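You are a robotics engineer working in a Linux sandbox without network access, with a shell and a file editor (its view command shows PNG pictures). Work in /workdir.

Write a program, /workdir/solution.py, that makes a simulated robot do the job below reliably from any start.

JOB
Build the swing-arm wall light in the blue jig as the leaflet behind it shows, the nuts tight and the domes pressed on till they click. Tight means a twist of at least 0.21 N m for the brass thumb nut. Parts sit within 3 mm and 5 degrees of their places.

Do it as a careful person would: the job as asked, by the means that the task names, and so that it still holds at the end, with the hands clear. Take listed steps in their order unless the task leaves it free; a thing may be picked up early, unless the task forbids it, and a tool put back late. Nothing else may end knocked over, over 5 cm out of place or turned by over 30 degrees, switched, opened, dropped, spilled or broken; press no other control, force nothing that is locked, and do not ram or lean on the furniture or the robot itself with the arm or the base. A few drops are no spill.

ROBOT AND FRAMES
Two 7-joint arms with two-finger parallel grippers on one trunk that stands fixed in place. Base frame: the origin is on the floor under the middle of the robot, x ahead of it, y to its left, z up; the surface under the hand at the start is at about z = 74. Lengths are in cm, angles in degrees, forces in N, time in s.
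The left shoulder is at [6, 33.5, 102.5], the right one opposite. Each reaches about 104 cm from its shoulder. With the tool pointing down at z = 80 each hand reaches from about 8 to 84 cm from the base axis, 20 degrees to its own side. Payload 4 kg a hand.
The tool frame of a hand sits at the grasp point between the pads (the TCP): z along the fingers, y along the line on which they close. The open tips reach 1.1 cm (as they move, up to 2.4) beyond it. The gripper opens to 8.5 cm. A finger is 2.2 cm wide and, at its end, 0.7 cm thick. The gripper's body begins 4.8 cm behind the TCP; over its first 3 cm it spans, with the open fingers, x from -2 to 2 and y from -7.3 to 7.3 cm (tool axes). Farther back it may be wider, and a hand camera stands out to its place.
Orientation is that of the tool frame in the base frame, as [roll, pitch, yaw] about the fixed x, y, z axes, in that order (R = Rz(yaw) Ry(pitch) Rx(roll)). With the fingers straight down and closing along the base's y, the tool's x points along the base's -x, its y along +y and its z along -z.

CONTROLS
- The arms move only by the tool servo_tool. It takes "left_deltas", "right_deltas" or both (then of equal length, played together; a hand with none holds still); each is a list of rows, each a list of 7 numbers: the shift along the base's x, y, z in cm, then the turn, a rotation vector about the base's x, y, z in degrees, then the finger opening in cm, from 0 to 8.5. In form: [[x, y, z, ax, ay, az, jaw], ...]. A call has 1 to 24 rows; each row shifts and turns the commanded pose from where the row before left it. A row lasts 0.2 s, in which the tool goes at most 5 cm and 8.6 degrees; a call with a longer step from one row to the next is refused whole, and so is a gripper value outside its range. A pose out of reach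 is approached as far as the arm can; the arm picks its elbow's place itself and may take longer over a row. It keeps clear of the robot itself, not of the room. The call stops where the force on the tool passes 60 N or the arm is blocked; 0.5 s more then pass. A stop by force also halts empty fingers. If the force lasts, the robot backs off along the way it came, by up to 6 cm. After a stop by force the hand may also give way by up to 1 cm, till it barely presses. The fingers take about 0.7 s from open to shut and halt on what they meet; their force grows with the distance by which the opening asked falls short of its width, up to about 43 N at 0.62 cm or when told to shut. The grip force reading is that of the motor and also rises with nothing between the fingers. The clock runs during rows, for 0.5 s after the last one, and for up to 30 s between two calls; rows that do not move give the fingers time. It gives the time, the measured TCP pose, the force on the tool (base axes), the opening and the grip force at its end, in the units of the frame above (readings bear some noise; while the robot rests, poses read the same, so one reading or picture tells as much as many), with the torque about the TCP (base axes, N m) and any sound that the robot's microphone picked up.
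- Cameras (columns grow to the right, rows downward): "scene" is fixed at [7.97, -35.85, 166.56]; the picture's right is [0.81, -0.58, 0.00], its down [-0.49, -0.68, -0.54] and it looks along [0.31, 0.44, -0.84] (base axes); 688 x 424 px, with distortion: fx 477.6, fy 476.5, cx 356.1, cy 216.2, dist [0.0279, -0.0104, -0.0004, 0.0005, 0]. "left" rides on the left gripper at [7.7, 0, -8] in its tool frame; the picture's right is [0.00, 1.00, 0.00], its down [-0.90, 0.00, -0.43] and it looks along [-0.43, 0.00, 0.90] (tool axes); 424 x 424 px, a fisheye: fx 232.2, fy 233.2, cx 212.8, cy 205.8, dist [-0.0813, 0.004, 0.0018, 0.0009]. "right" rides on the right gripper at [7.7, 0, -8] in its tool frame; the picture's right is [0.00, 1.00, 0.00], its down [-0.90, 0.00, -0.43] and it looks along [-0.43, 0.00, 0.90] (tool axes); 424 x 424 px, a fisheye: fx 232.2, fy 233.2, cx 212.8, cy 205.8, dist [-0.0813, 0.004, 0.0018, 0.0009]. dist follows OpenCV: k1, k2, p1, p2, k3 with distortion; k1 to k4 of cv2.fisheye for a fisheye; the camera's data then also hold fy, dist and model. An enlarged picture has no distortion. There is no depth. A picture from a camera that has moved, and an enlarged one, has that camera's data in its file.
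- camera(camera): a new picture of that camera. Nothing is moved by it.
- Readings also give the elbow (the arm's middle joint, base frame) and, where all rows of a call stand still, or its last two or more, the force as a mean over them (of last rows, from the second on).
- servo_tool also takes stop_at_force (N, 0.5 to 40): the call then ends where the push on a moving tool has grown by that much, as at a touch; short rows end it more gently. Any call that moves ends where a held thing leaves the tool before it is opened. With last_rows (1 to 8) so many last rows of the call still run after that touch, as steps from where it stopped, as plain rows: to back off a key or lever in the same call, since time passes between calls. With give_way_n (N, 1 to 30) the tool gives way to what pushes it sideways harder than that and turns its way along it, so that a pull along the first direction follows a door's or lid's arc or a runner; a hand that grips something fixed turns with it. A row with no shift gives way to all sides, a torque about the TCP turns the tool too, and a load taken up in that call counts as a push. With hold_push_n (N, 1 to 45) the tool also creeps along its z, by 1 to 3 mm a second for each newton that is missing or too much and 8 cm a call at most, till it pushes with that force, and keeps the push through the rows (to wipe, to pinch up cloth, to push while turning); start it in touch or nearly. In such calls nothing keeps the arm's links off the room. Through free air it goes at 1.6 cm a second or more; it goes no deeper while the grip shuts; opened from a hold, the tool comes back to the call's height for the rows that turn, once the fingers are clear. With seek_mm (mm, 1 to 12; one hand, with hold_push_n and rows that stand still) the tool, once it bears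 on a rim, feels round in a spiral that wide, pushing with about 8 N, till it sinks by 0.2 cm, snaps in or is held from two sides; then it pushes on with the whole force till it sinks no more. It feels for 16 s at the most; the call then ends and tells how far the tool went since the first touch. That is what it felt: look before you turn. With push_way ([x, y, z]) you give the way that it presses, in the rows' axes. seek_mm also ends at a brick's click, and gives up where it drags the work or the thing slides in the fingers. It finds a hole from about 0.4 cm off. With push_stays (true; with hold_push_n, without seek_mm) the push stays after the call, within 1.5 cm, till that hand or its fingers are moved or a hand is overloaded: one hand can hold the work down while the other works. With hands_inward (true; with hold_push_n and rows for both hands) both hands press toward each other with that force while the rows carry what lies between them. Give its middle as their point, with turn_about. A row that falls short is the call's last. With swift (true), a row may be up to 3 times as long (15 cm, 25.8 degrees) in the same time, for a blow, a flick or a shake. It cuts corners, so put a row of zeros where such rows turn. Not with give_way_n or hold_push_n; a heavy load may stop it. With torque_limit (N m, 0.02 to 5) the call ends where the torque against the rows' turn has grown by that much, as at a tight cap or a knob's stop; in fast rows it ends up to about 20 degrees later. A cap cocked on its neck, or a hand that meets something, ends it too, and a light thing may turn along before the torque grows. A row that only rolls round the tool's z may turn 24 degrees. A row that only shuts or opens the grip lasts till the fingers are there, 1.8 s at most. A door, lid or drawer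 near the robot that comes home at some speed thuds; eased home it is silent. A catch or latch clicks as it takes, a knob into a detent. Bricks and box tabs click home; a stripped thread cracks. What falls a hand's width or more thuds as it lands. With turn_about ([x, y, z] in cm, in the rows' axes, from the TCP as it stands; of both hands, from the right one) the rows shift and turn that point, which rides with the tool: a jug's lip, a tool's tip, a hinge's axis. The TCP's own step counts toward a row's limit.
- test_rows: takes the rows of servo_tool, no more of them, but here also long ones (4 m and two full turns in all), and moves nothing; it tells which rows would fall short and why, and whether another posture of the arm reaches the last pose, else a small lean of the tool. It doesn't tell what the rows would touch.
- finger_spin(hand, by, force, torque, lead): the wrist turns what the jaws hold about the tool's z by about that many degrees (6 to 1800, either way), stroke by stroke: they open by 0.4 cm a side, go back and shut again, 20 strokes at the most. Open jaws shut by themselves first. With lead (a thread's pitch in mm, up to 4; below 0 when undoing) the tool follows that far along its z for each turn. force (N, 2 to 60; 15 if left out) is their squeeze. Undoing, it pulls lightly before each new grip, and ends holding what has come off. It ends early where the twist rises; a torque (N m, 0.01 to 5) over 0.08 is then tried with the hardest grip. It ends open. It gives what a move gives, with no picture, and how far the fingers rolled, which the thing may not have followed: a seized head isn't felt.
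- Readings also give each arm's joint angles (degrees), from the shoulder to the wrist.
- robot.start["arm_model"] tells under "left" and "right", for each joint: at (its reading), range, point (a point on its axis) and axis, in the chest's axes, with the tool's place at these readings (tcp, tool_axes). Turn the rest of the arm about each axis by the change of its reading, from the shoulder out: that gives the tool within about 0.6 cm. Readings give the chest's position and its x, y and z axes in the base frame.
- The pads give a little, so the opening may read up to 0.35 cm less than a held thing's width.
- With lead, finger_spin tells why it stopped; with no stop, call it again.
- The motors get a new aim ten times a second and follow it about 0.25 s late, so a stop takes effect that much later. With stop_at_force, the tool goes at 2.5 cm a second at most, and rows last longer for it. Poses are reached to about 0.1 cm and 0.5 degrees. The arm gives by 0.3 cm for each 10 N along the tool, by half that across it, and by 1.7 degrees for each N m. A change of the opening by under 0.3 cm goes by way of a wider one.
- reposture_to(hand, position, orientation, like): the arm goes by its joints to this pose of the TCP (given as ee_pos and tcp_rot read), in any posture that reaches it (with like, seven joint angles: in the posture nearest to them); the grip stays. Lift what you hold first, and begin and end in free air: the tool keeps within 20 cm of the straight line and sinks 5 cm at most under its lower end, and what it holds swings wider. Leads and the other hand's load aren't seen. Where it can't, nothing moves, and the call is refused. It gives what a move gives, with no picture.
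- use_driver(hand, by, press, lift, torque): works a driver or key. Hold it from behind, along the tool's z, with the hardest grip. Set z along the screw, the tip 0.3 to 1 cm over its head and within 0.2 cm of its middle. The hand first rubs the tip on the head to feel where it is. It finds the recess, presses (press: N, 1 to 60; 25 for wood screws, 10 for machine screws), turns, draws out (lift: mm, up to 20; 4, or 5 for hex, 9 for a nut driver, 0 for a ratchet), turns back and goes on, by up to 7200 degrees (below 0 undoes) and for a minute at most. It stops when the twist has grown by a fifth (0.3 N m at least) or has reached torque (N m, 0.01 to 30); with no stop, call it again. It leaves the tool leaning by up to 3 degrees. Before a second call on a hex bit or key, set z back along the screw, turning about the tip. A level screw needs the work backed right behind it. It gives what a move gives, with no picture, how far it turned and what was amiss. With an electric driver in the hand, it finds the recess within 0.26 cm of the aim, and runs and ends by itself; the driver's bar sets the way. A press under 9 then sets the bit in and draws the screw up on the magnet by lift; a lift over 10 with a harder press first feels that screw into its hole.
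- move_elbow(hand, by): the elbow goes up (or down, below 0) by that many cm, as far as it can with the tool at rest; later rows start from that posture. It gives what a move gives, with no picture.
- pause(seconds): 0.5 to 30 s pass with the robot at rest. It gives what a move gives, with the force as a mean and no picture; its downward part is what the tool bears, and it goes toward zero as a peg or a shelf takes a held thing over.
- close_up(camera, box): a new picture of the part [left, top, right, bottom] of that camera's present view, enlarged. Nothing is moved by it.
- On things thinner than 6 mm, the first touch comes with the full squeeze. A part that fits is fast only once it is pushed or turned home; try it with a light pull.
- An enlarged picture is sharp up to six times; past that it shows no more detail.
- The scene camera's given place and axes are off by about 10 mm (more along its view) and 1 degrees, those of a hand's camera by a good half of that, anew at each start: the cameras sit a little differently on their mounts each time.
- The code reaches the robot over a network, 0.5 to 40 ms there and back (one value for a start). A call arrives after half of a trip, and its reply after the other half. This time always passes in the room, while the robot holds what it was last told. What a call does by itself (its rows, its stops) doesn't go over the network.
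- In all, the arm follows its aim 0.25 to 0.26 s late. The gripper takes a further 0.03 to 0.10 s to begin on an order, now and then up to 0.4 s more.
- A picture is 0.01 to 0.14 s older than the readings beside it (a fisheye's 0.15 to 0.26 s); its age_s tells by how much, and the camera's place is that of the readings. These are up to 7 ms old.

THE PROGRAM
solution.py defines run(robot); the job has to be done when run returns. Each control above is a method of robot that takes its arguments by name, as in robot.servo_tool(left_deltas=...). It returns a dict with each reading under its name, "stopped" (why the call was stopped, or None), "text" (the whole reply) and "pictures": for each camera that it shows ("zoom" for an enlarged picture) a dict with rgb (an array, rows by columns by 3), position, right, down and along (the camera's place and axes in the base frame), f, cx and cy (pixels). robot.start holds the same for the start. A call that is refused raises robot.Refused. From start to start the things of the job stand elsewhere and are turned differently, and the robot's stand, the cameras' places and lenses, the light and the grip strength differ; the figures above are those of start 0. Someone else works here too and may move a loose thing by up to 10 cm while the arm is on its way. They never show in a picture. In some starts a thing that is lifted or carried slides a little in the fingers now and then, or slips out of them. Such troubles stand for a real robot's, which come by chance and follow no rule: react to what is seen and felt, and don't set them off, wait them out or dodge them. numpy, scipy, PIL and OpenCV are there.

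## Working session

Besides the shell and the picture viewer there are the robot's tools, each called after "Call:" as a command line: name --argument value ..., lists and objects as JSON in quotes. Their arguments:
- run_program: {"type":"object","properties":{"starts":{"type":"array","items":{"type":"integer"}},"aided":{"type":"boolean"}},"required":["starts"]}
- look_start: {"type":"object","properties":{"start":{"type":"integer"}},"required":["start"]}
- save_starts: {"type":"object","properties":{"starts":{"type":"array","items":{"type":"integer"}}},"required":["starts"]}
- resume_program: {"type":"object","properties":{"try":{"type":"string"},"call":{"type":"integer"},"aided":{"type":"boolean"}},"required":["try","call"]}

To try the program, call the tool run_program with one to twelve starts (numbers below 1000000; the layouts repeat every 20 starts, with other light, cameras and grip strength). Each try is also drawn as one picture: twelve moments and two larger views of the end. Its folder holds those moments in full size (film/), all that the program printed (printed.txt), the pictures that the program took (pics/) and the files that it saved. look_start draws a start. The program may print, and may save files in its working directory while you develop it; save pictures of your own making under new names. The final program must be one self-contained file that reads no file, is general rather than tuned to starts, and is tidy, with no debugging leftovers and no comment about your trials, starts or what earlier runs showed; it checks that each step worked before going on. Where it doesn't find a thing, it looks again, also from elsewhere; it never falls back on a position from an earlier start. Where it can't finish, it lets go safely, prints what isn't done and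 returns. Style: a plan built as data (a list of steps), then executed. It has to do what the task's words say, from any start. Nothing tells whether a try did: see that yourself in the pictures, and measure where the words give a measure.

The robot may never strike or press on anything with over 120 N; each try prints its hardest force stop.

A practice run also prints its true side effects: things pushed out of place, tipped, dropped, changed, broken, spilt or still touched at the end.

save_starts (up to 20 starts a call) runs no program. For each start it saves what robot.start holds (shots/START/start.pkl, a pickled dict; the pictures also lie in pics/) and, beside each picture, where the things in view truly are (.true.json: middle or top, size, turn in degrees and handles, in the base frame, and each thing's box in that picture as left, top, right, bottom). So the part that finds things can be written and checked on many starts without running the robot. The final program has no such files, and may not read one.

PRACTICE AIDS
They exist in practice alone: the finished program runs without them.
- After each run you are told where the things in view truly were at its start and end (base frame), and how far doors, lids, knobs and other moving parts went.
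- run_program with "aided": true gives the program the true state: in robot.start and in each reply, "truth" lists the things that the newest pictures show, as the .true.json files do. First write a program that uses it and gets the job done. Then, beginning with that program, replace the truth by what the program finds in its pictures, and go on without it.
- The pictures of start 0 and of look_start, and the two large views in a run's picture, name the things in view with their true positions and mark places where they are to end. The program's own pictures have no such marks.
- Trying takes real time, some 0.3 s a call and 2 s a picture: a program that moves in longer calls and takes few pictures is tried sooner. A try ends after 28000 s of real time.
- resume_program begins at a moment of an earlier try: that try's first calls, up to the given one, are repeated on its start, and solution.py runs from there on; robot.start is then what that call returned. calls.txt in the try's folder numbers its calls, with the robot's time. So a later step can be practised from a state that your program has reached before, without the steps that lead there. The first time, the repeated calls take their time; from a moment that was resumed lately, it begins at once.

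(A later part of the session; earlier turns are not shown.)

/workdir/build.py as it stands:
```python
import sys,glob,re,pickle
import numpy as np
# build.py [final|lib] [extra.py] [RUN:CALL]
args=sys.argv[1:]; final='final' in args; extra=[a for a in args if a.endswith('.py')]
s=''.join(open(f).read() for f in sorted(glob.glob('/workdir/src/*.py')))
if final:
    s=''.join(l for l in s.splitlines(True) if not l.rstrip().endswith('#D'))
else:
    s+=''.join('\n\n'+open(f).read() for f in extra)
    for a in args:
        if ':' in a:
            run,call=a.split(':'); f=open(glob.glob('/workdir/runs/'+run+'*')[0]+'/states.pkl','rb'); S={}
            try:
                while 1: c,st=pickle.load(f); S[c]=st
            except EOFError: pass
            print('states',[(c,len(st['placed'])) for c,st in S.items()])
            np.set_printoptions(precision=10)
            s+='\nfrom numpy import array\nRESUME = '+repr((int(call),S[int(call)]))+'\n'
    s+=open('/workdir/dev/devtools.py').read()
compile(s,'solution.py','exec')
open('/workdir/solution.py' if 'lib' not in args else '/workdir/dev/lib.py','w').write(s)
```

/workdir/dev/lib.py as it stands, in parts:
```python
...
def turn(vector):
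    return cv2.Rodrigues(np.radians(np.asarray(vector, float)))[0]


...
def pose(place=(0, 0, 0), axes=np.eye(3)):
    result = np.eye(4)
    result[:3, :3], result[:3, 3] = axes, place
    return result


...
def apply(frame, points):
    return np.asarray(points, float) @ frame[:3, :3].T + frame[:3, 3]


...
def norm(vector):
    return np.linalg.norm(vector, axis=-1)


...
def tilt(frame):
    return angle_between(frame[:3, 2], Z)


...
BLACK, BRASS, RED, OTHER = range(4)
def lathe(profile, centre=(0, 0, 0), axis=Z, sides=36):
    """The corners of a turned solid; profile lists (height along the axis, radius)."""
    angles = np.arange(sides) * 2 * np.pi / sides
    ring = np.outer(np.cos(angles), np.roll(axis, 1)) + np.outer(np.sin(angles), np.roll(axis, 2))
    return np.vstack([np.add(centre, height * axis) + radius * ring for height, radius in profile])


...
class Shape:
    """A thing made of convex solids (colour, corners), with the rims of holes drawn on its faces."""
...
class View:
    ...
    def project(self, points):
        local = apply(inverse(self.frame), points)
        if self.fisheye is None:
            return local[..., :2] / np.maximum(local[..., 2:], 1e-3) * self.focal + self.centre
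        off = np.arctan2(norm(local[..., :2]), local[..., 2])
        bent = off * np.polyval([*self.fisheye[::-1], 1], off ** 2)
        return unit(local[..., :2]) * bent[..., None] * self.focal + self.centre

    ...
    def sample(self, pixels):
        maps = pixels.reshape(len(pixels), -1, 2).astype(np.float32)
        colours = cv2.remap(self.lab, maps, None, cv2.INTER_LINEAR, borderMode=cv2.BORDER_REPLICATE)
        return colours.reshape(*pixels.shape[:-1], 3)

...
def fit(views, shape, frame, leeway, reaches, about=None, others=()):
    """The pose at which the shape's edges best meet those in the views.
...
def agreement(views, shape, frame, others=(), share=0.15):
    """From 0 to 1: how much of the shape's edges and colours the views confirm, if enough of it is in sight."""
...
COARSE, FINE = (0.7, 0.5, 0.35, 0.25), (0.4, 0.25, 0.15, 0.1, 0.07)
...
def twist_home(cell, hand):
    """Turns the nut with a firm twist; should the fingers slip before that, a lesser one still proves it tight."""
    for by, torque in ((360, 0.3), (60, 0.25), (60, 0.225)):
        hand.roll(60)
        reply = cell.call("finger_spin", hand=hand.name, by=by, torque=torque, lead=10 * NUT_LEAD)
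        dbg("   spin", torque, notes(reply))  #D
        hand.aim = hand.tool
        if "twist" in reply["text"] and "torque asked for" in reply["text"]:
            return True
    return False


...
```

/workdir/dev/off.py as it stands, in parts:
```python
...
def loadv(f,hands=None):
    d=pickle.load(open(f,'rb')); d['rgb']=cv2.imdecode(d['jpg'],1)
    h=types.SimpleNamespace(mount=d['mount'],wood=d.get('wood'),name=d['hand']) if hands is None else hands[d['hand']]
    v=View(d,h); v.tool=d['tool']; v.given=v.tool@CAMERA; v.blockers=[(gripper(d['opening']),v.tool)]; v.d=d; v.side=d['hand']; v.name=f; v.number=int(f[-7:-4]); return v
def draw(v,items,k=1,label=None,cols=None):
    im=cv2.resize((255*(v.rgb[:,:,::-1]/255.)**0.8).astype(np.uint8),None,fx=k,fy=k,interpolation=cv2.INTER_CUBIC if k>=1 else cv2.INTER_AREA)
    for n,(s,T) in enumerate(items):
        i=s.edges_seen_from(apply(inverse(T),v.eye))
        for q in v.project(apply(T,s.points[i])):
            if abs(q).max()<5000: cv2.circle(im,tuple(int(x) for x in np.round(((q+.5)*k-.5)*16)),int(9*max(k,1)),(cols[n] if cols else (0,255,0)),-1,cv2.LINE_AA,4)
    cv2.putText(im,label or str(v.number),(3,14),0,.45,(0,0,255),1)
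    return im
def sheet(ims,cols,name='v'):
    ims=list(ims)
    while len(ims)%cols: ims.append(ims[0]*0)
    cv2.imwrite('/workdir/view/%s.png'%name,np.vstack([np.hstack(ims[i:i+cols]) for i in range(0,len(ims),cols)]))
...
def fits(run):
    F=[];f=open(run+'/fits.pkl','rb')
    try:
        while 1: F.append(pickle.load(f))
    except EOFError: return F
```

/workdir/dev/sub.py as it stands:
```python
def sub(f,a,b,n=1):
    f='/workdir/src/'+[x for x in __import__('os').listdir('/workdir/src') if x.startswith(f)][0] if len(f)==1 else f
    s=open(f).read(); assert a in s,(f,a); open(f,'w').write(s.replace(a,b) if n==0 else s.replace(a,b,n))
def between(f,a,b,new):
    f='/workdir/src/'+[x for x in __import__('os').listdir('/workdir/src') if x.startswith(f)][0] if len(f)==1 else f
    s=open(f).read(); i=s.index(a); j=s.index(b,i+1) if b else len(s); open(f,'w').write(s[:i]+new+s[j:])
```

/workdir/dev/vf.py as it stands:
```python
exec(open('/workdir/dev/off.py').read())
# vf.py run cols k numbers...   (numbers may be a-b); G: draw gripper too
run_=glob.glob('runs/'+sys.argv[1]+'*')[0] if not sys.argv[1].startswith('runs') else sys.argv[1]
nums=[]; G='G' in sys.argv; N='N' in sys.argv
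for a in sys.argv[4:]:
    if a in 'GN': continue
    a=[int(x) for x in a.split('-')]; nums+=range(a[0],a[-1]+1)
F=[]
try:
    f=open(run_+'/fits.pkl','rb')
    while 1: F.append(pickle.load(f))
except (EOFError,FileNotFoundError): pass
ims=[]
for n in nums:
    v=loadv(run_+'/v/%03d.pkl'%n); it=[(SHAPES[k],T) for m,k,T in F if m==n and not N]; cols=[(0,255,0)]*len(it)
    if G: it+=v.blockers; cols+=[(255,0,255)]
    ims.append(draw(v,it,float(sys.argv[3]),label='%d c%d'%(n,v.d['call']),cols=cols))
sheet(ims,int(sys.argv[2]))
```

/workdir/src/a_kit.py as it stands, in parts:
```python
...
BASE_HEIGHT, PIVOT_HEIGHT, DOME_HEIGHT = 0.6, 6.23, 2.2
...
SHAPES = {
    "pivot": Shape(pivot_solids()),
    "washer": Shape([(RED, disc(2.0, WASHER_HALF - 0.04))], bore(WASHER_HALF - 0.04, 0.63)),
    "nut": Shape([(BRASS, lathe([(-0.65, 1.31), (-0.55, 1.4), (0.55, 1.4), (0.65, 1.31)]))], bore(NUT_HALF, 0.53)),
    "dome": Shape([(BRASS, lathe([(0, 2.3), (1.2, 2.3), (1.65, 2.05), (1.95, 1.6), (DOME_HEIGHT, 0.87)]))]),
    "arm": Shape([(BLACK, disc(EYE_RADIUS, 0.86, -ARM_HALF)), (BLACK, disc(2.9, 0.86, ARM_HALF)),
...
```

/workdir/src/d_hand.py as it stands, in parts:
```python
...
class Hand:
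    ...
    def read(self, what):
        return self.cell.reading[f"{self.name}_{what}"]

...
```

```bash
cd /workdir; for s in 4 21 27 32 33 0 3; do echo "== $s"; grep -E "spin|STEP nut|lowered nut|TROUBLE" runs/021_start$s/log.txt | grep -v "dome" | cut -c1-260; done | sed 's/the fingers rolled/rolled/; s/finger_spin//' | head -90
```

```text
== 4
[97 146s] TROUBLE put on the pivot (left) the pivot is not where it was
[408 548s] STEP nut ('right',) 7.930
[417 558s]    lowered nut left 0.899 [0.04 0.02] [-0.9, 0.2, 0.4] [0.01, 0.01, -0.01]
[464 682s]    spin 0.300 fingers rolled: 360.0 | strokes: 3
[466 692s]    spin 0.250 fingers rolled: 60.0 | strokes: 1
[468 706s]    spin 0.225 fingers rolled: 22.0 | strokes: 2 | stopped: the twist at the wrist rose to the torque asked for
[485 725s] STEP nut ('left',) 7.930
[494 735s]    lowered nut left 0.886 [ 0.02 -0.01] [-0.9, 0.3, 0.7] [-0.04, 0.01, 0.03]
[547 887s]    spin 0.300 fingers rolled: 360.0 | strokes: 5
[549 898s]    spin 0.250 fingers rolled: 60.0 | strokes: 1
[551 915s]    spin 0.225 fingers rolled: 51.0 | strokes: 2 | stopped: the twist at the wrist rose to the torque asked for
[565 930s] STEP nut ('middle',) 7.930
[575 942s]    lowered nut left 0.907 [-0.01  0.02] [-0.2, -0.5, 0.8] [-0.03, 0.03, -0.02]
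[622 1079s]    spin 0.300 fingers rolled: 360.0 | strokes: 5
[624 1096s]    spin 0.250 fingers rolled: 29.0 | strokes: 2 | stopped: the twist at the wrist rose to the torque asked for
== 21
[163 210s] TROUBLE put on the arm (left and middle) the arm has slipped out of the fingers
[420 537s] STEP nut ('right',) 7.930
[429 547s]    lowered nut left 0.887 [-0.01 -0.01] [-1.8, -1.7, 1.8] [-0.07, 0.14, -0.03]
[482 675s]    spin 0.300 fingers rolled: 22.0 | strokes: 2 | stopped: the twist at the wrist rose to the torque asked for
[499 694s] STEP nut ('left',) 7.930
[511 706s]    lowered nut left 0.951 [ 0.01 -0.  ] [0.6, 0.7, 1.4] [-0.03, 0.05, 0.02]
[567 822s]    spin 0.300 fingers rolled: 22.0 | strokes: 2 | stopped: the twist at the wrist rose to the torque asked for
[582 838s] STEP nut ('middle',) 7.930
[592 850s]    lowered nut left 0.966 [0.04 0.06] [0.3, -1.0, 0.6] [-0.09, 0.03, 0.02]
[648 1001s]    spin 0.300 fingers rolled: 360.0 | strokes: 3
[650 1018s]    spin 0.250 fingers rolled: 36.0 | strokes: 2 | stopped: the twist at the wrist rose to the torque asked for
== 27
[355 459s] STEP nut ('right',) 7.930
[364 469s]    lowered nut left 0.896 [-0.06  0.02] [0.2, -0.2, 0.4] [0.04, -0.02, 0.02]
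[412 582s]    spin 0.300 fingers rolled: 11.0 | strokes: 2 | stopped: the twist at the wrist rose to the torque asked for
[431 602s] STEP nut ('left',) 7.930
[441 614s]    lowered nut left 0.895 [-0.06 -0.02] [-0.1, -0.1, 0.9] [-0.02, 0.01, 0.03]
[492 735s]    spin 0.300 fingers rolled: 42.0 | strokes: 2 | stopped: the twist at the wrist rose to the torque asked for
[507 752s] STEP nut ('middle',) 7.930
[519 765s]    lowered nut left 0.920 [ 0.02 -0.01] [-0.4, -0.7, 1.5] [0.06, -0.07, -0.02]
[567 923s]    spin 0.300 fingers rolled: 274.0 | strokes: 6 | stopped: the twist at the wrist rose to the torque asked for
== 32
[341 434s] TROUBLE put on the nut (right) the nut is not where it was
[398 506s] STEP nut ('right',) 7.930
[408 517s]    lowered nut left 0.985 [0.01 0.02] [-0.3, 0.2, -0.6] [-0.02, 0.0, 0.03]
[455 631s]    spin 0.300 fingers rolled: 12.0 | strokes: 2 | stopped: the twist at the wrist rose to the torque asked for
[458 633s] TROUBLE tighten the nut (right) the nut is not seen down on the eye
[501 694s]    spin 0.300 fingers rolled: 2.0 | strokes: 2 | stopped: the twist at the wrist rose to the torque asked for
[519 714s] STEP nut ('left',) 7.930
[526 721s] TROUBLE put on the nut (left) the nut cannot be made out in the fingers
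[529 729s]    lowered nut left -0.000 [-0.36 -0.17] [-0.3, -0.1, 0.0] [-0.01, 0.03, 0.03]
[582 792s] STEP nut ('left',) 7.930
[591 802s]    lowered nut left 0.934 [-0.03 -0.03] [0.3, 1.1, 0.4] [0.07, 0.03, 0.01]
[638 923s]    spin 0.300 fingers rolled: 51.0 | strokes: 2 | stopped: the twist at the wrist rose to the torque asked for
[652 938s] STEP nut ('middle',) 7.930
[659 946s] TROUBLE put on the nut (middle) the nut cannot be made out in the fingers
[662 954s]    lowered nut left -0.000 [-0.08  0.05] [-0.6, 0.6, 4.4] [-0.02, 0.02, -0.01]
[713 1019s] STEP nut ('middle',) 7.930
[724 1030s]    lowered nut left 0.904 [0.05 0.03] [0.3, -0.8, 0.3] [-0.08, 0.04, 0.01]
[771 1158s]    spin 0.300 fingers rolled: 2.0 | strokes: 2 | stopped: the twist at the wrist rose to the torque asked for
== 33
[318 401s] TROUBLE put on the arm (right and middle) the arm has slipped out of the fingers
[408 508s] STEP nut ('right',) 7.930
[417 518s]    lowered nut left 0.891 [0.02 0.04] [-0.3, 0.2, 0.7] [-0.03, -0.04, -0.02]
[464 629s]    spin 0.300 fingers rolled: 21.0 | strokes: 2 | stopped: the twist at the wrist rose to the torque asked for
[481 648s] STEP nut ('left',) 7.930
[491 660s]    lowered nut left 0.890 [ 0.04 -0.01] [-0.1, 0.2, 0.3] [-0.03, 0.08, 0.0]
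[538 774s]    spin 0.300 fingers rolled: 17.0 | strokes: 2 | stopped: the twist at the wrist rose to the torque asked for
[554 792s] STEP nut ('middle',) 7.930
[563 803s]    lowered nut left 0.898 [0. 0.] [0.8, 0.6, 0.2] [0.02, -0.03, 0.03]
[609 924s]    spin 0.300 fingers rolled: 21.0 | strokes: 2 | stopped: the twist at the wrist rose to the torque asked for
== 0
[109 174s]    lowered nut left 0.087 [-0.1   0.05] [-2.1, -1.9, 5.0] [0.05, 0.09, 0.01]
[551 765s] STEP nut ('right',) 7.930
[562 776s]    lowered nut left 0.880 [0.05 0.04] [-1.6, -0.7, 0.8] [0.05, 0.03, -0.02]
[617 896s]    spin 0.300 fingers rolled: 28.0 | strokes: 2 | stopped: the twist at the wrist rose to the torque asked for
[636 916s] STEP nut ('left',) 7.930
[648 929s]    lowered nut left 0.951 [-0.    0.02] [0.3, -0.9, 0.1] [0.0, -0.05, -0.04]
[695 1042s]    spin 0.300 fingers rolled: 1.0 | strokes: 2 | stopped: the twist at the wrist rose to the torque asked for
[709 1056s] STEP nut ('middle',) 7.930
[720 1069s]    lowered nut left 0.031 [-0.05 -0.06] [1.8, 0.7, 3.2] [0.04, 0.0, -0.02]
[720 1069s] TROUBLE put on the nut (middle) the nut slides over the thread, so it is upside down
[754 1116s]    lowered nut left 0.004 [-0.03  0.06] [-0.4, 0.5, 0.4] [-0.04, -0.02, -0.01]
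[809 1185s] STEP nut ('middle',) 7.930
[818 1195s]    lowered nut left 0.936 [ 0.   -0.03] [1.0, -0.1, -0.1] [-0.04, 0.04, 0.03]
[865 1313s]    spin 0.300 fingers rolled: 10.0 | strokes: 2 | stopped: the twist at the wrist rose to the torque asked for
== 3
[109 173s]    lowered nut left -0.037 [0.08 0.04] [-0.2, 0.4, 4.4] [0.0, 0.04, 0.0]
[508 718s] STEP nut ('right',) 7.930
[518 729s]    lowered nut left 0.863 [ 0.04 -0.06] [0.2, 0.2, 1.0] [0.03, -0.01, 0.02]
[565 846s]    spin 0.300 fingers rolled: 38.0 | strokes: 2 | stopped: the twist at the wrist rose to the torque asked for
[582 864s] STEP nut ('left',) 7.930
[598 880s]    lowered nut left 0.084 [0.06 0.  ] [-1.2, -0.3, -1.4] [0.04, -0.01, -0.04]
```

```bash
cd /workdir; for r in runs/019_* runs/021_*; do echo -n "$r: "; grep "gripped nut" $r/log.txt | awk '{printf "%s/%s ", $5, $6}'; echo -n " | "; grep " spin " $r/log.txt | sed -E 's/.*spin ([0-9.]+) fingers rolled: ([0-9.]+).*strokes: ([0-9]+)(.*)/\1:\2:\4/; s/ \| stopped: the twist at the wrist rose to the torque asked for/OK/; s/0\.300/.3/; s/0\.250/.25/; s/\.0:/:/' | cut -c1-40| tr '\n' ' '; echo; done
```

```text
runs/019_start11: 2.750/41.800 2.740/41.800 2.780/41.900 2.820/41.600  | [659 978s]    spin [ 0.03 -0.09  0.06] f [704 1040s]    spin [-0.03 -0.03  0.34]  [775 1182s]    spin [-0.19  0.1  -0.19]  
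runs/019_start13: 2.810/35.500 2.810/34.800 2.750/34.100  | [375 530s]    spin [ 0.    0.04 -0.2 ] f [446 671s]    spin [-0.02  0.04 -0.05] f [516 823s]    spin [-0.    0.02 -0.09] f 
runs/019_start14: 2.760/44.900 2.810/44.500 2.720/44.600  | [548 826s]    spin [ 0.01  0.03 -0.12] f [627 971s]    spin [ 0.11 -0.    0.01] f [699 1124s]    spin [ 0.04  0.13 -0.03]  
runs/019_start15: 2.750/26.000 2.800/25.400 2.760/26.000  | [420 626s]    spin [ 0.05 -0.04 -0.12] f [495 782s]    spin [ 0.02  0.01 -0.14] f [567 930s]    spin [ 0.12  0.12 -0.14] f 
runs/019_start18: 2.760/30.900 2.780/31.000 2.820/30.700  | [395 590s]    spin [ 0.04  0.   -0.14] f [471 741s]    spin [ 0.01  0.05 -0.14] f [526 858s]    spin [ 0.14 -0.4   1.6 ] f [557 955s]    spin [-0.02 -0.05  0.04] f 
runs/019_start19: 2.790/20.800 2.740/20.900 2.780/21.100 2.810/21.200 2.780/21.200  | [583 904s]    spin [ 0.01 -0.09 -0.07] f [654 1065s]    spin [-0.03 -0.07  0.07]  [661 1101s]    spin [ 0.   -0.07 -0.04]  [668 1135s]    spin [ 0.13  0.06 -0.11]  [675 1172s]    spin [-0.01 -0.06 -0.02]  [682 1208s]    spin [ 0.06  0.01 -0.03]  [723 1297s]    spin [-0.01 -0.12 -0.11]  [730 1331s]    spin [ 0.04 -0.05 -0.04]  [737 1382s]    spin [ 0.05 -0.06 -0.01]  [745 1434s]    spin [ 0.01 -0.06  0.11]  [752 1489s]    spin [ 0.03 -0.04  0.1 ]  [760 1532s]    spin [ 0.04 -0.03  0.04]  [767 1572s]    spin [ 0.05 -0.06 -0.09]  [1136 2118s]    spin [-0.    0.02 -0.03] [1143 2156s]    spin [ 0.09 -0.08  0.01] [1150 2194s]    spin [ 0.03  0.01 -0.02] [1157 2232s]    spin [ 0.11  0.02 -0.01] [1164 2271s]    spin [ 0.09 -0.07  0.04] [1171 2309s]    spin [ 0.02 -0.08 -0.09] [1178 2346s]    spin [ 0.11  0.05 -0.  ] [1185 2384s]    spin [ 0.1  -0.01 -0.05] [1192 2423s]    spin [0.01 0.   0.01] fi [1199 2461s]    spin [ 0.01 -0.02 -0.11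] [1245 2550s]    spin [ 0.12  0.01 -0.07] [1252 2588s]    spin [ 0.07  0.01 -0.  ] [1259 2626s]    spin [-0.02 -0.06  0.02] [1266 2664s]    spin [-0.01  0.02 -0.02] [1273 2703s]    spin [-0.04  0.01 -0.01] [1280 2741s]    spin [-0.08 -0.08 -0.13] [1287 2779s]    spin [ 0.    0.05 -0.07] [1294 2817s]    spin [-0.07 -0.02 -0.1 ] [1301 2856s]    spin [ 0.1  -0.02  0.03] [1308 2894s]    spin [-0.07  0.02  0.01] [1315 2933s]    spin [-0.04 -0.   -0.01] [1361 3021s]    spin [ 0.01 -0.07  0.04] [1368 3059s]    spin [-0.03 -0.05  0.03] [1375 3097s]    spin [-0.11  0.01 -0.09] [1382 3136s]    spin [ 0.02  0.03 -0.07] [1389 3175s]    spin [0.02 0.09 0.03] fi [1396 3213s]    spin [-0.05 -0.02 -0.  ] [1403 3252s]    spin [ 0.02  0.09 -0.05] [1410 3291s]    spin [-0.04  0.04 -0.06] [1417 3330s]    spin [0.01 0.01 0.07] fi [1424 3367s]    spin [-0.03 -0.01 -0.01] [1431 3406s]    spin [ 0.    0.03 -0.12] [1482 3506s]    spin [-0.04 -0.09 -0.04] [1489 3544s]    spin [ 0.06 -0.02  0.01] [1496 3582s]    spin [-0.   -0.03  0.01] [1503 3620s]    spin [-0.01 -0.04 -0.15] [1510 3658s]    spin [-0.04 -0.04 -0.02] [1517 3697s]    spin [-0.06 -0.02 -0.11] [1524 3736s]    spin [-0.07 -0.02  0.03] [1531 3774s]    spin [ 0.02 -0.01 -0.03] [1539 3813s]    spin [-0.02 -0.01  0.01] [1546 3851s]    spin [ 0.05  0.01 -0.01] [1598 3953s]    spin [-0.01  0.   -0.08] [1605 3991s]    spin [-0.   -0.04 -0.07] [1612 4029s]    spin [-0.01 -0.03  0.07] [1619 4067s]    spin [-0.06  0.01 -0.1 ] [1626 4106s]    spin [-0.   -0.1  -0.04] [1634 4144s]    spin [-0.05 -0.04  0.1 ] [1641 4183s]    spin [-0.02  0.01  0.04] [1648 4221s]    spin [-0.06  0.01 -0.09] [1655 4259s]    spin [-0.01 -0.03 -0.  ] [1662 4297s]    spin [-0.02  0.   -0.05] [1728 4434s]    spin [-0.08 -0.06  0.04] [1736 4473s]    spin [-0.05  0.02  0.06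] [1743 4511s]    spin [ 0.04  0.04 -0.  ] [1750 4550s]    spin [-0.02  0.07 -0.06] [1757 4588s]    spin [0.01 0.05 0.01] fi [1764 4626s]    spin [-0.05  0.03 -0.  ] [1771 4665s]    spin [ 0.01 -0.01  0.01] [1837 4803s]    spin [-0.02  0.01 -0.09] [1844 4841s]    spin [-0.03  0.   -0.05] [1851 4879s]    spin [-0.04 -0.03  0.05] [1858 4917s]    spin [ 0.02  0.05 -0.06] [1865 4955s]    spin [-0.12  0.01  0.04] [1872 4994s]    spin [0.01 0.06 0.04] fi [1880 5033s]    spin [-0.01 -0.07 -0.07] 
runs/019_start20: 2.810/32.700 2.750/32.300 2.790/33.000  | [461 675s]    spin [0.06 0.11 0.02] fing [539 845s]    spin [0.05 0.08 0.06] fing [608 989s]    spin [ 0.07 -0.02 -0.11] f 
runs/019_start21: 2.810/29.900 2.760/29.700 2.750/29.800  | [511 776s]    spin [ 0.06 -0.04 -0.16] f [596 950s]    spin [ 0.09  0.06 -0.06] f [679 1130s]    spin [-0.04 -0.04  0.07]  
runs/019_start4: 2.820/23.500 2.760/24.300 2.770/24.000 2.750/24.300 2.760/23.900 2.750/23.600 2.750/23.600  | [395 573s]    spin [-0.31  0.05  0.32] f [402 605s]    spin [-0.27 -0.04  0.4 ] f [414 658s]    spin [-0.61  0.09  0.37] f [421 696s]    spin [-0.56  0.17  0.3 ] f [428 734s]    spin [-0.43  0.26  0.36] f [435 768s]    spin [-0.29  0.29  0.27] f [861 1580s]    spin [-0.57  0.03  0.39]  [868 1619s]    spin [-0.42  0.32  0.28]  [875 1663s]    spin [-0.54  0.15  0.38]  [882 1697s]    spin [-0.53  0.21  0.33]  [889 1741s]    spin [-0.48  0.27  0.32]  [1069 2098s]    spin [-0.55  0.17  0.91] [1076 2133s]    spin [-0.44  0.1   0.87] [1083 2179s]    spin [-0.59  0.42  0.84] [1115 2286s]    spin [-0.18  0.21  0.33] [1122 2322s]    spin [-0.37  0.26  0.24] [1129 2359s]    spin [-0.25  0.37  0.33] [1174 2447s]    spin [-0.28  0.28  0.41] [1181 2486s]    spin [-0.43  0.2   0.35] [1188 2524s]    spin [-0.32  0.23  0.24] [1195 2561s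]    spin [-0.36  0.19  0.39] [1202 2598s]    spin [-0.34  0.21  0.35] [1209 2636s]    spin [-0.38  0.2   0.35] [1216 2681s]    spin [-0.32  0.26  0.31] [1223 2725s]    spin [-0.38  0.26  0.34] [1230 2760s]    spin [-0.31  0.14  0.34] [1237 2807s]    spin [-0.27  0.25  0.35] [1244 2852s]    spin [-0.22  0.29  0.26] [1252 2885s]    spin [-0.29  0.22  0.33] [1296 2971s]    spin [-0.28  0.29  0.48] [1303 3008s]    spin [-0.17  0.43  0.32] [1311 3044s]    spin [-0.2   0.25  0.49] [1318 3083s]    spin [-0.24  0.21  0.59] [1325 3118s]    spin [-0.13  0.24  0.33] [1332 3170s]    spin [-0.17  0.22  0.35] [1339 3216s]    spin [-0.15  0.33  0.31] [1346 3262s]    spin [-0.12  0.27  0.34] [1353 3298s]    spin [-0.12  0.21  0.37] [1360 3348s]    spin [-0.12  0.25  0.35] [1410 3443s]    spin [-0.07  0.34  0.61] [1417 3490s]    spin [-0.09  0.26  0.49] [1490 3656s]    spin [-0.08  0.01  0.22] [1501 3713s]    spin [-0.01  0.07 -0.05] [1508 3762s]    spin [-0.08  0.08 -0.01] [1515 3802s]    spin [-0.01  0.05 -0.08] [1556 3889s]    spin [0.07 0.03 0.34] fi [1563 3936s]    spin [-0.05 -0.04 -0.01] [1570 3974s]    spin [ 0.01 -0.02  0.21] [1577 4010s]    spin [-0.01  0.    0.08] [1584 4050s]    spin [-0.04 -0.04  0.05] [1591 4096s]    spin [-0.03 -0.02  0.19] [1598 4143s]    spin [-0.01  0.03  0.22] [1610 4204s]    spin [-0.02 -0.01 -0.21] [1617 4238s]    spin [ 0.07  0.04 -0.03] [1629 4299s]    spin [ 0.03  0.02 -0.09] [1670 4384s]    spin [0.11 0.   0.12] fi [1678 4421s]    spin [ 0.01  0.01 -0.02] [1685 4458s]    spin [ 0.07  0.   -0.07] [1692 4517s]    spin [ 0.02 -0.01 -0.01] [1729 4583s]    spin [0.2  0.04 0.55] fi [1761 4691s]    spin [ 0.35 -0.05 -0.03] [1770 4738s]    spin [ 0.34 -0.04 -0.16] [1777 4785s]    spin [0.34 0.03 0.1 ] fi [1784 4847s]    spin [0.33 0.02 0.02] fi 
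runs/019_start5: 2.820/38.700 2.810/38.400 2.820/38.900  | [430 615s]    spin [ 0.   -0.    0.05] f [503 758s]    spin [ 0.07  0.04 -0.16] f [566 908s]    spin [-0.04  0.02 -0.05] f 
runs/019_start8: 2.780/29.600 2.760/29.600 2.760/29.400 2.760/29.600  | [439 651s]    spin [-0.04 -0.08 -0.08] f [516 798s]    spin [ 0.01  0.05 -0.06] f [634 1020s]    spin [ 0.04 -0.   -0.06]  
runs/019_start9: 2.790/34.000 2.760/33.600 2.760/33.900  | [385 554s]    spin [-0.07 -0.1  -0.06] f [455 690s]    spin [ 0.12  0.03 -0.26] f [523 856s]    spin [ 0.06 -0.05 -0.04] f 
runs/021_start0: 2.790/42.800 2.780/42.400 2.740/42.900 2.770/42.700 2.800/42.700 2.750/43.300 2.800/42.600  | .3:28:OK .3:1:OK .3:10:OK 
runs/021_start11: 2.780/42.400 2.720/42.100 2.710/42.000  | .3:2:OK .3:10:OK .3:11:OK 
runs/021_start19: 2.780/20.800 2.780/20.900 2.780/20.600  | .3:360: .25:60: 0.225:52:OK .3:360: .25:60: 0.225:2:OK .3:172:OK 
runs/021_start21: 2.790/29.800 2.750/29.400 2.780/30.000  | .3:22:OK .3:22:OK .3:360: .25:36:OK 
runs/021_start22: 2.790/40.800 2.760/40.800 2.760/40.600  | .3:12:OK .3:2:OK .3:11:OK 
runs/021_start26: 2.750/40.800 2.750/40.600 2.750/41.100  | .3:2:OK .3:11:OK .3:21:OK 
runs/021_start27: 2.760/25.400 2.790/25.900 2.790/25.600  | .3:11:OK .3:42:OK .3:274:OK 
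runs/021_start3: 2.810/27.500 2.780/27.700 2.760/28.400 2.790/27.900 2.790/27.900 2.740/27.600 2.700/27.700 2.750/28.200  | .3:38:OK .3:11:OK .3:17:OK 
runs/021_start32: 2.810/37.900 2.780/37.600 2.790/37.900 2.760/38.000 2.760/38.100  | .3:12:OK .3:2:OK .3:51:OK .3:2:OK 
runs/021_start33: 2.790/32.700 2.800/32.800 2.740/32.400  | .3:21:OK .3:17:OK .3:21:OK 
runs/021_start35: 2.760/26.900 2.820/26.900 2.740/26.300  | .3:2:OK .3:36:OK .3:22:OK 
runs/021_start4: 2.770/24.500 2.770/23.500 2.800/24.100  | .3:360: .25:60: 0.225:22:OK .3:360: .25:60: 0.225:51:OK .3:360: .25:29:OK 
```

```bash
cd /workdir; awk '/STEP dome/{f=1} f' runs/021_start0/log.txt | grep -v -E "settled|stroke |pivot [0-9]" | cut -c1-230 | sed -n 14,60p
```

```text
[920 1374s]    lowered dome left -0.030 [-0.03  0.04] [-0.6, 0.6, 3.8] [-0.01, 0.1, -0.01]
[924 1377s]    confirm 127 dome ('left',) [ 0.    0.01 -0.04] [-0.09 -0.08  0.1 ] 0.990 0.450
[925 1377s] PICK dome left [ 37.46 -26.65  77.19] 8.999 6.600 (0, 0, 0.6) 120.000 [ 0. -0.  0.] lean 2
[928 1382s]    track 128 dome [ 37.41 -26.53  77.05] 2.076 4.368 0.903
[931 1384s]    track 129 dome [ 37.41 -26.52  77.05] 2.073 4.924 0.881
[935 1390s]    gripped dome 4.640 42.500 [ 0.06 -0.04 -0.08] [-0.    0.02 -0.05] [0.2, 0.0, 0.4]
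[936 1391s] STEP dome ('middle',) 7.490
[939 1396s]    held 130 dome moved [-0.06  0.02  0.03] [-1.5   4.16 -0.07] 0.933
[946 1402s]    short: left [-0.21  0.03 -1.56] [-0.11  0.62  0.16] [11.7, 51.3, -30.7, 65.7, 28.5, 72.4, 17.7] 
[946 1402s] TROUBLE put on the dome (middle) the left hand fell short
[947 1402s] PUT DOWN dome [41.49  5.49 76.3 ] tilt 0
[949 1408s]    short: left [ 0.16 -0.06  0.29] [ 0.72 -0.35 -0.12] [25.8, 42.8, -16.0, 100.3, 12.8, 42.9, -48.0] stopped in row 4 (left hand): the force on the tool changed by as much as was asked; the commanded pose now lies on t
[949 1408s]    lowered dome left 0.735 [-0.18  0.03] [0.1, 0.7, 1.2] [0.04, 0.02, 0.03]
[954 1414s]    confirm 131 dome ('middle',) [-0.   -0.06  0.21] [ 0.06 -0.   -0.  ] 0.115 0.822
[957 1418s]    confirm 132 dome ('middle',) [ 0.06 -0.01  0.21] [0.01 0.05 0.  ] 0.095 0.939
[960 1422s]    confirm 133 dome ('middle',) [-0.01  0.02  0.73] [-0.04 -0.03  0.  ] 0.115 0.773
[986 1453s]    missing {} 140
[986 1453s] survey dome 0.78 [41.3  5.5 77.2] 2;
[986 1453s]    vs truth: dome off [-0.1  0.   0.9] q0.78;
[989 1456s] PICK dome left [41.28  5.52 77.15] 3.772 6.600 (0, 0, 0.6) 135.000 [ 0. -0.  0.] lean 2
[992 1461s]    track 142 dome [41.25  5.58 77.09] 1.767 1.709 0.975
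[995 1463s]    track 143 dome [41.25  5.58 77.12] 2.118 1.107 0.947
[999 1470s]    gripped dome 4.580 42.300 [-0.02 -0.1  -0.05] [0.17 0.37 0.18] [0.8, -0.1, 1.3]
[1000 1471s] STEP dome ('middle',) 7.490
[1003 1474s]    held 144 dome moved [-0.04  0.02  0.06] [-0.49  2.6  -0.33] 0.923
[1010 1480s]    short: left [-0.46 -0.15 -1.5 ] [ 0.25  1.02 -0.11] [10.3, 51.0, -30.5, 66.2, 25.8, 70.9, 5.2] 
[1010 1480s] TROUBLE put on the dome (middle) the left hand fell short
[1011 1480s] PUT DOWN dome [41.49  5.49 76.3 ] tilt 0
[1013 1486s]    short: left [ 0.26 -0.08  0.25] [ 0.45 -0.48  0.11] [26.4, 41.4, -15.0, 103.0, 12.4, 39.3, -62.1] stopped in row 3 (left hand): the force on the tool changed by as much as was asked; the commanded pose now lies on 
[1013 1486s]    lowered dome left 0.755 [-0.28  0.06] [-0.1, 0.5, 1.1] [0.0, -0.02, 0.0]
[1018 1492s]    confirm 145 dome ('middle',) [ 0.01 -0.05  0.21] [0.06 0.01 0.  ] 0.105 0.827
[1021 1496s]    confirm 146 dome ('middle',) [ 0.05 -0.01  0.24] [0.01 0.04 0.  ] 0.090 0.944
[1024 1500s]    confirm 147 dome ('middle',) [0.02 0.03 0.66] [-0.07  0.05 -0.  ] 0.116 0.672
[1050 1531s]    missing {} 144
[1050 1531s] survey dome 0.81 [41.1  5.5 77.1] 2;
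[1050 1531s]    vs truth: dome off [-0.1 -0.1  0.8] q0.81;
[1053 1533s] PICK dome left [41.1   5.54 77.15] 3.806 6.600 (0, 0, 0.6) 135.000 [ 0. -0.  0.] lean 2
[1056 1538s]    track 156 dome [41.07  5.59 77.07] 1.994 -1.548 0.987
[1059 1540s]    track 157 dome [41.08  5.6  77.09] 2.277 -3.418 0.938
[1063 1547s]    gripped dome 4.610 42.600 [-0.02 -0.05 -0.05] [-0.02 -0.06  0.17] [-0.6, 0.2, -0.8]
[1064 1548s] STEP dome ('middle',) 7.490
[1067 1552s]    held 158 dome moved [-0.05  0.03  0.04] [-0.61  2.93  0.49] 0.852
[1074 1557s]    short: left [-0.4   0.22 -1.44] [0.3  0.99 0.09] [10.0, 51.5, -31.8, 65.9, 27.2, 71.6, 3.6] 
[1074 1557s] TROUBLE put on the dome (middle) the left hand fell short
[1075 1557s] PUT DOWN dome [41.49  5.49 76.3 ] tilt 0
[1077 1563s]    short: left [ 0.36 -0.41  0.23] [ 0.55 -0.91  0.02] [23.9, 42.0, -17.4, 102.7, 13.3, 40.2, -63.0] stopped in row 3 (left hand): the force on the tool changed by as much as was asked; the commanded pose now lies on 
[1077 1563s]    lowered dome left 0.770 [-0.4   0.38] [-1.3, -0.3, 1.5] [0.0, -0.02, 0.03]
```

```bash
cd /workdir; python3 build.py lib; python3 dev/vf.py 021_start0 4 0.7 128 129 130 142 143 144 126 125 N; grep -n "dome" runs/021_start0/log.txt | sed -n 1,22p | cut -c1-200
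```

```text
3:[61 79s] survey pivot 0.88 [43.4 42.3 78.3] 0; pivot 0.87 [43.7 20.7 78.3] 0; pivot 0.84 [43.7 13.4 78.3] 0; arm 0.97 [50.3 36.  76.1] 0; arm 0.92 [ 50.3 -17.   76.1] 0; lamp 0.87 [ 47.5 -28.5  77. 
17:[139 207s] survey pivot 0.90 [43.4 42.3 78.3] 0; pivot 0.89 [43.7 20.7 78.3] 0; pivot 0.87 [43.7 13.4 78.3] 0; arm 0.98 [50.3 36.  76.1] 0; arm 0.92 [ 50.3 -17.   76.1] 0; lamp 0.86 [ 47.4 -28.5  7
19:[139 207s] PICK dome right [43.48 -8.89 76.3 ] 0.071 6.600 (0, 0, 0.6) -135.000 [ 0. -0.  0.] lean 0
20:[142 240s]    track 29 dome [43.5  -8.99 76.3 ] 0.000 -7.421 0.984
21:[145 242s]    track 30 dome [43.52 -9.01 76.3 ] 0.000 -9.942 0.983
23:[149 248s]    gripped dome 4.490 42.000 [ 0.06  0.   -0.07] [-0.06  0.08 -0.04] [-0.1, -0.3, -0.1]
24:[150 249s] HAND OVER dome right 48.261 40.848
27:[168 275s]    gripped dome 4.550 42.300 [0.04 0.03 0.  ] [0.11 0.04 0.1 ] [-0.6, -0.6, 0.8]
28:[178 284s] PUT DOWN dome [ 37.49 -26.51  76.3 ] tilt 0
30:[184 296s]    lowered dome left 1.048 [ 0.08 -0.05] [0.4, -0.2, 0.0] [0.02, 0.01, -0.01]
32:[214 330s] survey pivot 0.90 [43.7 20.7 78.3] 0; pivot 0.89 [43.4 42.3 78.3] 0; pivot 0.87 [43.7 13.4 78.3] 0; arm 0.98 [50.3 36.  76.1] 0; arm 0.93 [ 50.3 -17.   76.1] 0; lamp 0.86 [ 47.4 -28.5  7
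33:[214 330s]    vs truth: dome off [-0.1 -0.   0.9] q0.87;
89:[368 533s] survey lamp 0.89 [55.3  3.2 78.3] 8; washer 0.92 [37.  28.  76.6] 0; washer 0.90 [37.  13.4 76.6] 0; washer 0.89 [37.  20.7 76.6] 0; bracket 0.91 [57.6 49.4 76.4] 18; arm 0.91 [ 50.3 -17
90:[368 533s]    vs truth: dome off [-0.1 -0.   0.8] q0.88;
261:[795 1163s] survey nut 0.85 [39.5 -8.4 75.8] 0; dome 0.84 [43.5 -1.7 76.3] 0; dome 0.81 [ 37.5 -26.6  77.2] 2; dome 0.78 [43.5  5.6 76.3] 0;
262:[795 1163s]    vs truth: dome off [-0.  -0.   0.9] q0.81;
296:[871 1318s] PICK dome right [43.49 -1.7  76.3 ] 2.306 6.600 (0, 0, 0.6) -135.000 [ 0. -0.  0.] lean 0
297:[874 1322s]    track 120 dome [43.48 -1.71 76.3 ] 0.000 0.765 0.987
298:[877 1325s]    track 121 dome [43.48 -1.7  76.3 ] 0.000 0.359 0.989
300:[881 1331s]    gripped dome 4.570 42.300 [-0.03  0.04  0.03] [ 0.07 -0.21 -0.24] [0.0, 0.0, 0.4]
301:[882 1332s] STEP dome ('right',) 7.490
302:[885 1335s]    held 122 dome moved [-0.05 -0.    0.06] [-0.33  0.07  0.47] 0.862
```

View /workdir/view/v.png

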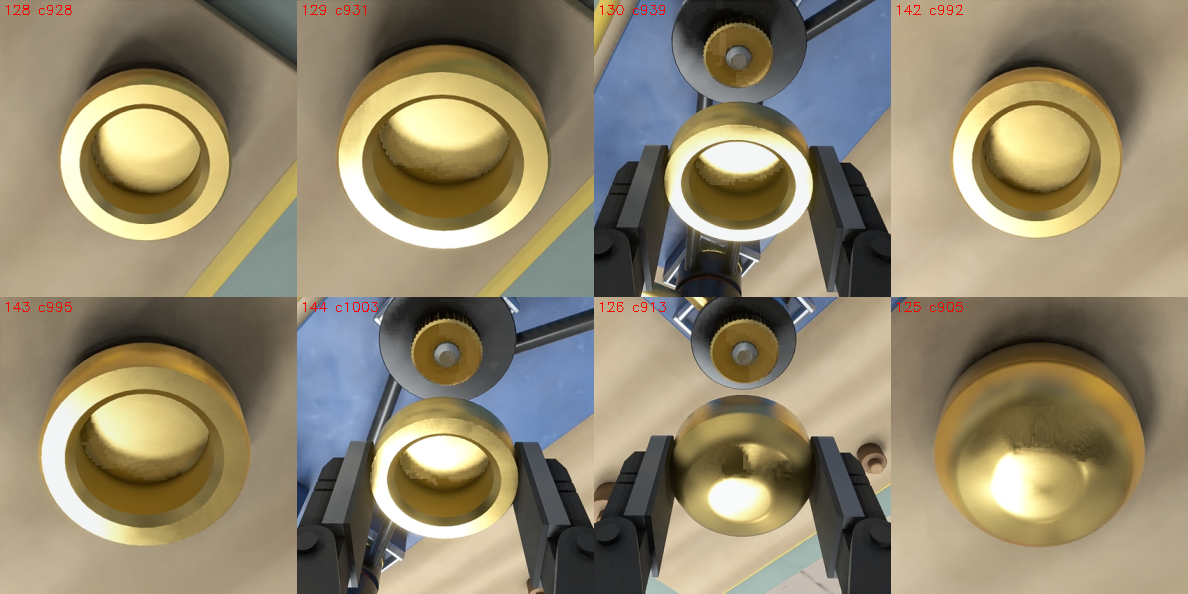

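```bash
cd /workdir; cat > /tmp/p2.py <<'EOF'
exec(open('/workdir/dev/sub.py').read())
sub('/workdir/src/a_kit.py','''(1.95, 1.6), (DOME_HEIGHT, 0.87)]))]),''','''(1.95, 1.6), (DOME_HEIGHT, 0.87)]))],
                  [((0, 0, 0), -Z, 1.67)]),''')
EOF
python3 /tmp/p2.py; python3 build.py lib; cat > dev/e4.py <<'EOF'
exec(open('/workdir/dev/off.py').read())
S=SHAPES['dome']; ims=[]
for run in sys.argv[1:]:
    run='/workdir/runs/'+run; out=[]
    log=open(run+'/log.txt').read()
    for n,kind,F in fits(run):
        if kind!='dome' or ('track %d '%n) not in log: continue
        v=loadv(run+'/v/%03d.pkl'%n)
        lee=(0.6,0.6,0.4,1,1,6)
        A=fit([v],S,F,lee,(0.6,*FINE)); B=fit([v],S,A@pose(1.2*Z,turn(180*X)),lee,(0.6,*FINE))
        out.append('%d: %.2f %.2f;'%(n,agreement([v],S,A),agreement([v],S,B)))
        if len(ims)<8 and n>115: ims.append(draw(v,[(S,B)],0.7))
    print(run[-12:],*out)
sheet(ims,4)
EOF
python3 dev/e4.py 021_start0 021_start3 021_start4 021_start11 021_start19 021_start21 021_start22 021_start26 021_start27 021_start32 021_start33 021_start35
```

```text
s/021_start0 29: 1.00 0.72; 30: 0.98 0.71; 120: 0.99 0.73; 121: 0.99 0.70; 124: 0.99 0.76; 125: 1.00 0.74; 128: 0.91 0.67; 129: 0.92 0.69; 142: 0.98 0.78; 143: 0.96 0.78; 156: 0.99 0.79; 157: 0.97 0.78; 170: 0.97 0.78; 171: 0.96 0.77; 184: 0.99 0.78; 185: 0.96 0.79; 198: 1.00 0.80; 199: 0.94 0.77; 212: 0.98 0.77; 213: 0.95 0.77;
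s/021_start3 29: 0.99 0.74; 30: 1.00 0.74; 126: 0.99 0.73; 127: 1.00 0.69; 130: 0.97 0.73; 131: 0.87 0.74; 144: 0.95 0.71; 145: 0.95 0.71; 158: 0.97 0.75; 159: 0.90 0.74; 172: 0.95 0.71; 173: 0.93 0.70; 186: 0.92 0.73; 187: 0.90 0.71; 217: 0.96 0.80; 218: 0.96 0.78;
s/021_start4 88: 1.00 0.74; 89: 1.00 0.75; 92: 0.98 0.78; 93: 1.00 0.76; 96: 0.99 0.73; 97: 1.00 0.75;
/021_start11 74: 1.00 0.72; 75: 1.00 0.71; 78: 1.00 0.76; 79: 1.00 0.70; 82: 1.00 0.73; 83: 1.00 0.70;
/021_start19 89: 1.00 0.73; 90: 1.00 0.68; 93: 0.88 0.69; 94: 0.91 0.67; 97: 0.90 0.71; 98: 0.96 0.70;
/021_start21 91: 0.99 0.72; 92: 0.99 0.74; 95: 0.97 0.72; 96: 0.97 0.71; 99: 0.95 0.73; 100: 0.95 0.73;
/021_start22 74: 0.99 0.72; 75: 1.00 0.73; 81: 0.97 0.76; 82: 0.99 0.75; 85: 0.99 0.72; 86: 1.00 0.71;
/021_start26 89: 1.00 0.73; 90: 1.00 0.70; 93: 1.00 0.76; 94: 1.00 0.72; 97: 0.96 0.72; 98: 0.99 0.70;
/021_start27 74: 0.98 0.70; 75: 0.96 0.66; 79: 0.99 0.75; 80: 0.98 0.73; 83: 0.93 0.75; 84: 0.93 0.73;
/021_start32 134: 0.97 0.72; 135: 1.00 0.72; 138: 1.00 0.74; 139: 1.00 0.66; 142: 0.98 0.77; 143: 1.00 0.72;
/021_start33 90: 1.00 0.70; 91: 0.98 0.67; 94: 0.99 0.74; 95: 1.00 0.73; 98: 0.99 0.72; 99: 1.00 0.67;
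/021_start35 75: 1.00 0.72; 76: 0.98 0.67; 80: 0.99 0.77; 81: 0.99 0.74; 84: 0.99 0.74; 85: 1.00 0.74;
```

View /workdir/view/v.png

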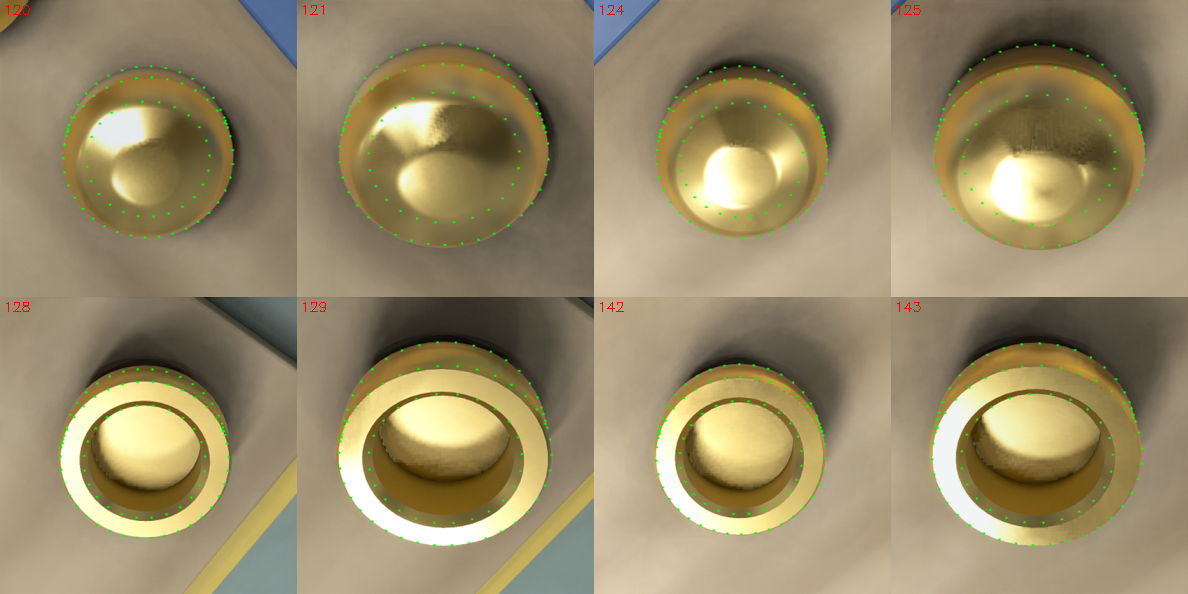

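```bash
cd /workdir; cat > dev/e4.py <<'EOF'
exec(open('/workdir/dev/off.py').read())
S=SHAPES['dome']
FACE=Shape([(BRASS,lathe([(0,2.3),(0.02,2.3)]))],spacing=0.2)
for run,ns in (('021_start0',(128,129,142,143,157,171)),('021_start3',(130,131,145))):
    run='/workdir/runs/'+run
    for n,kind,F in fits(run):
        if kind!='dome' or n not in ns: continue
        v=loadv(run+'/v/%03d.pkl'%n)
        B=fit([v],FACE,pose([*F[:2,3],77.4],turn(180*X)),(0.6,0.6,0.4,1,1,6),(0.4,*FINE))
        rs=np.arange(1.3,2.0,0.025); sc=[]
        a=np.linspace(0,2*np.pi,72)
        for r in rs:
            P=lambda r: v.sample(v.project(apply(B,np.c_[r*np.cos(a),r*np.sin(a),0*a])))
            sc.append(np.median(norm(P(r+0.03)-P(r-0.03))))
        print(n,B[:3,3],round(tilt(B),1),rs[np.argmax(sc)],np.round(sc).astype(int))
EOF
python3 dev/e4.py
```

```text
128 [ 37.35 -26.35  76.85] 179.8 1.7749999999999984 [ 1  1  1  1  1  2  2  5  6  3  2  2  1  1  1  1  2 10 40 53 31  6  1  1  1  1  1  1]
129 [ 37.34 -26.33  77.05] 179.9 1.7749999999999984 [ 1  1  1  1  2  3  4  3  2  2  1  1  1  2  3  3  2  7 41 58 34  6  1  1  1  1  1  1]
142 [41.17  5.67 76.95] 179.4 1.7749999999999984 [ 1  1  2  2  2  2  4  5  6  3  2  3  1  1  1  1  2 11 31 38 20  3  1  1  1  1  1  1]
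143 [41.14  5.73 77.05] 179.7 1.7749999999999984 [ 1  1  1  1  2  3  4  3  3  2  2  1  1  1  2  3  2  4 23 36 27  5  1  1  1  1  1  1]
157 [40.99  5.76 77.04] 179.7 1.7749999999999984 [ 1  1  1  1  2  3  5  4  3  2  2  1  1  2  3  3  3  6 34 51 29  5  1  0  1  1  1  1]
171 [40.92  6.06 77.03] 179.7 1.7749999999999984 [ 1  1  1  1  3  4  5  3  3  2  2  1  1  1  2  2  2  5 31 41 26  4  1  1  1  1  1  1]
130 [48.26 12.55 76.87] 179.6 1.7749999999999984 [ 1  1  1  2  2  3  4  5  6  3  2  2  1  1  1  1  3 11 28 36 22  6  1  1  1  1  1  1]
131 [48.28 12.55 77.04] 179.8 1.7749999999999984 [ 1  1  1  1  3  3  4  3  2  1  1  1  1  1  2  1  2  9 29 41 27  5  1  1  1  1  1  1]
145 [55.93 22.82 77.03] 179.9 1.7749999999999984 [ 1  1  1  1  2  3  3  3  2  1  1  1  1  2  3  3  3  9 37 49 26  6  1  1  1  1  1  1]
```

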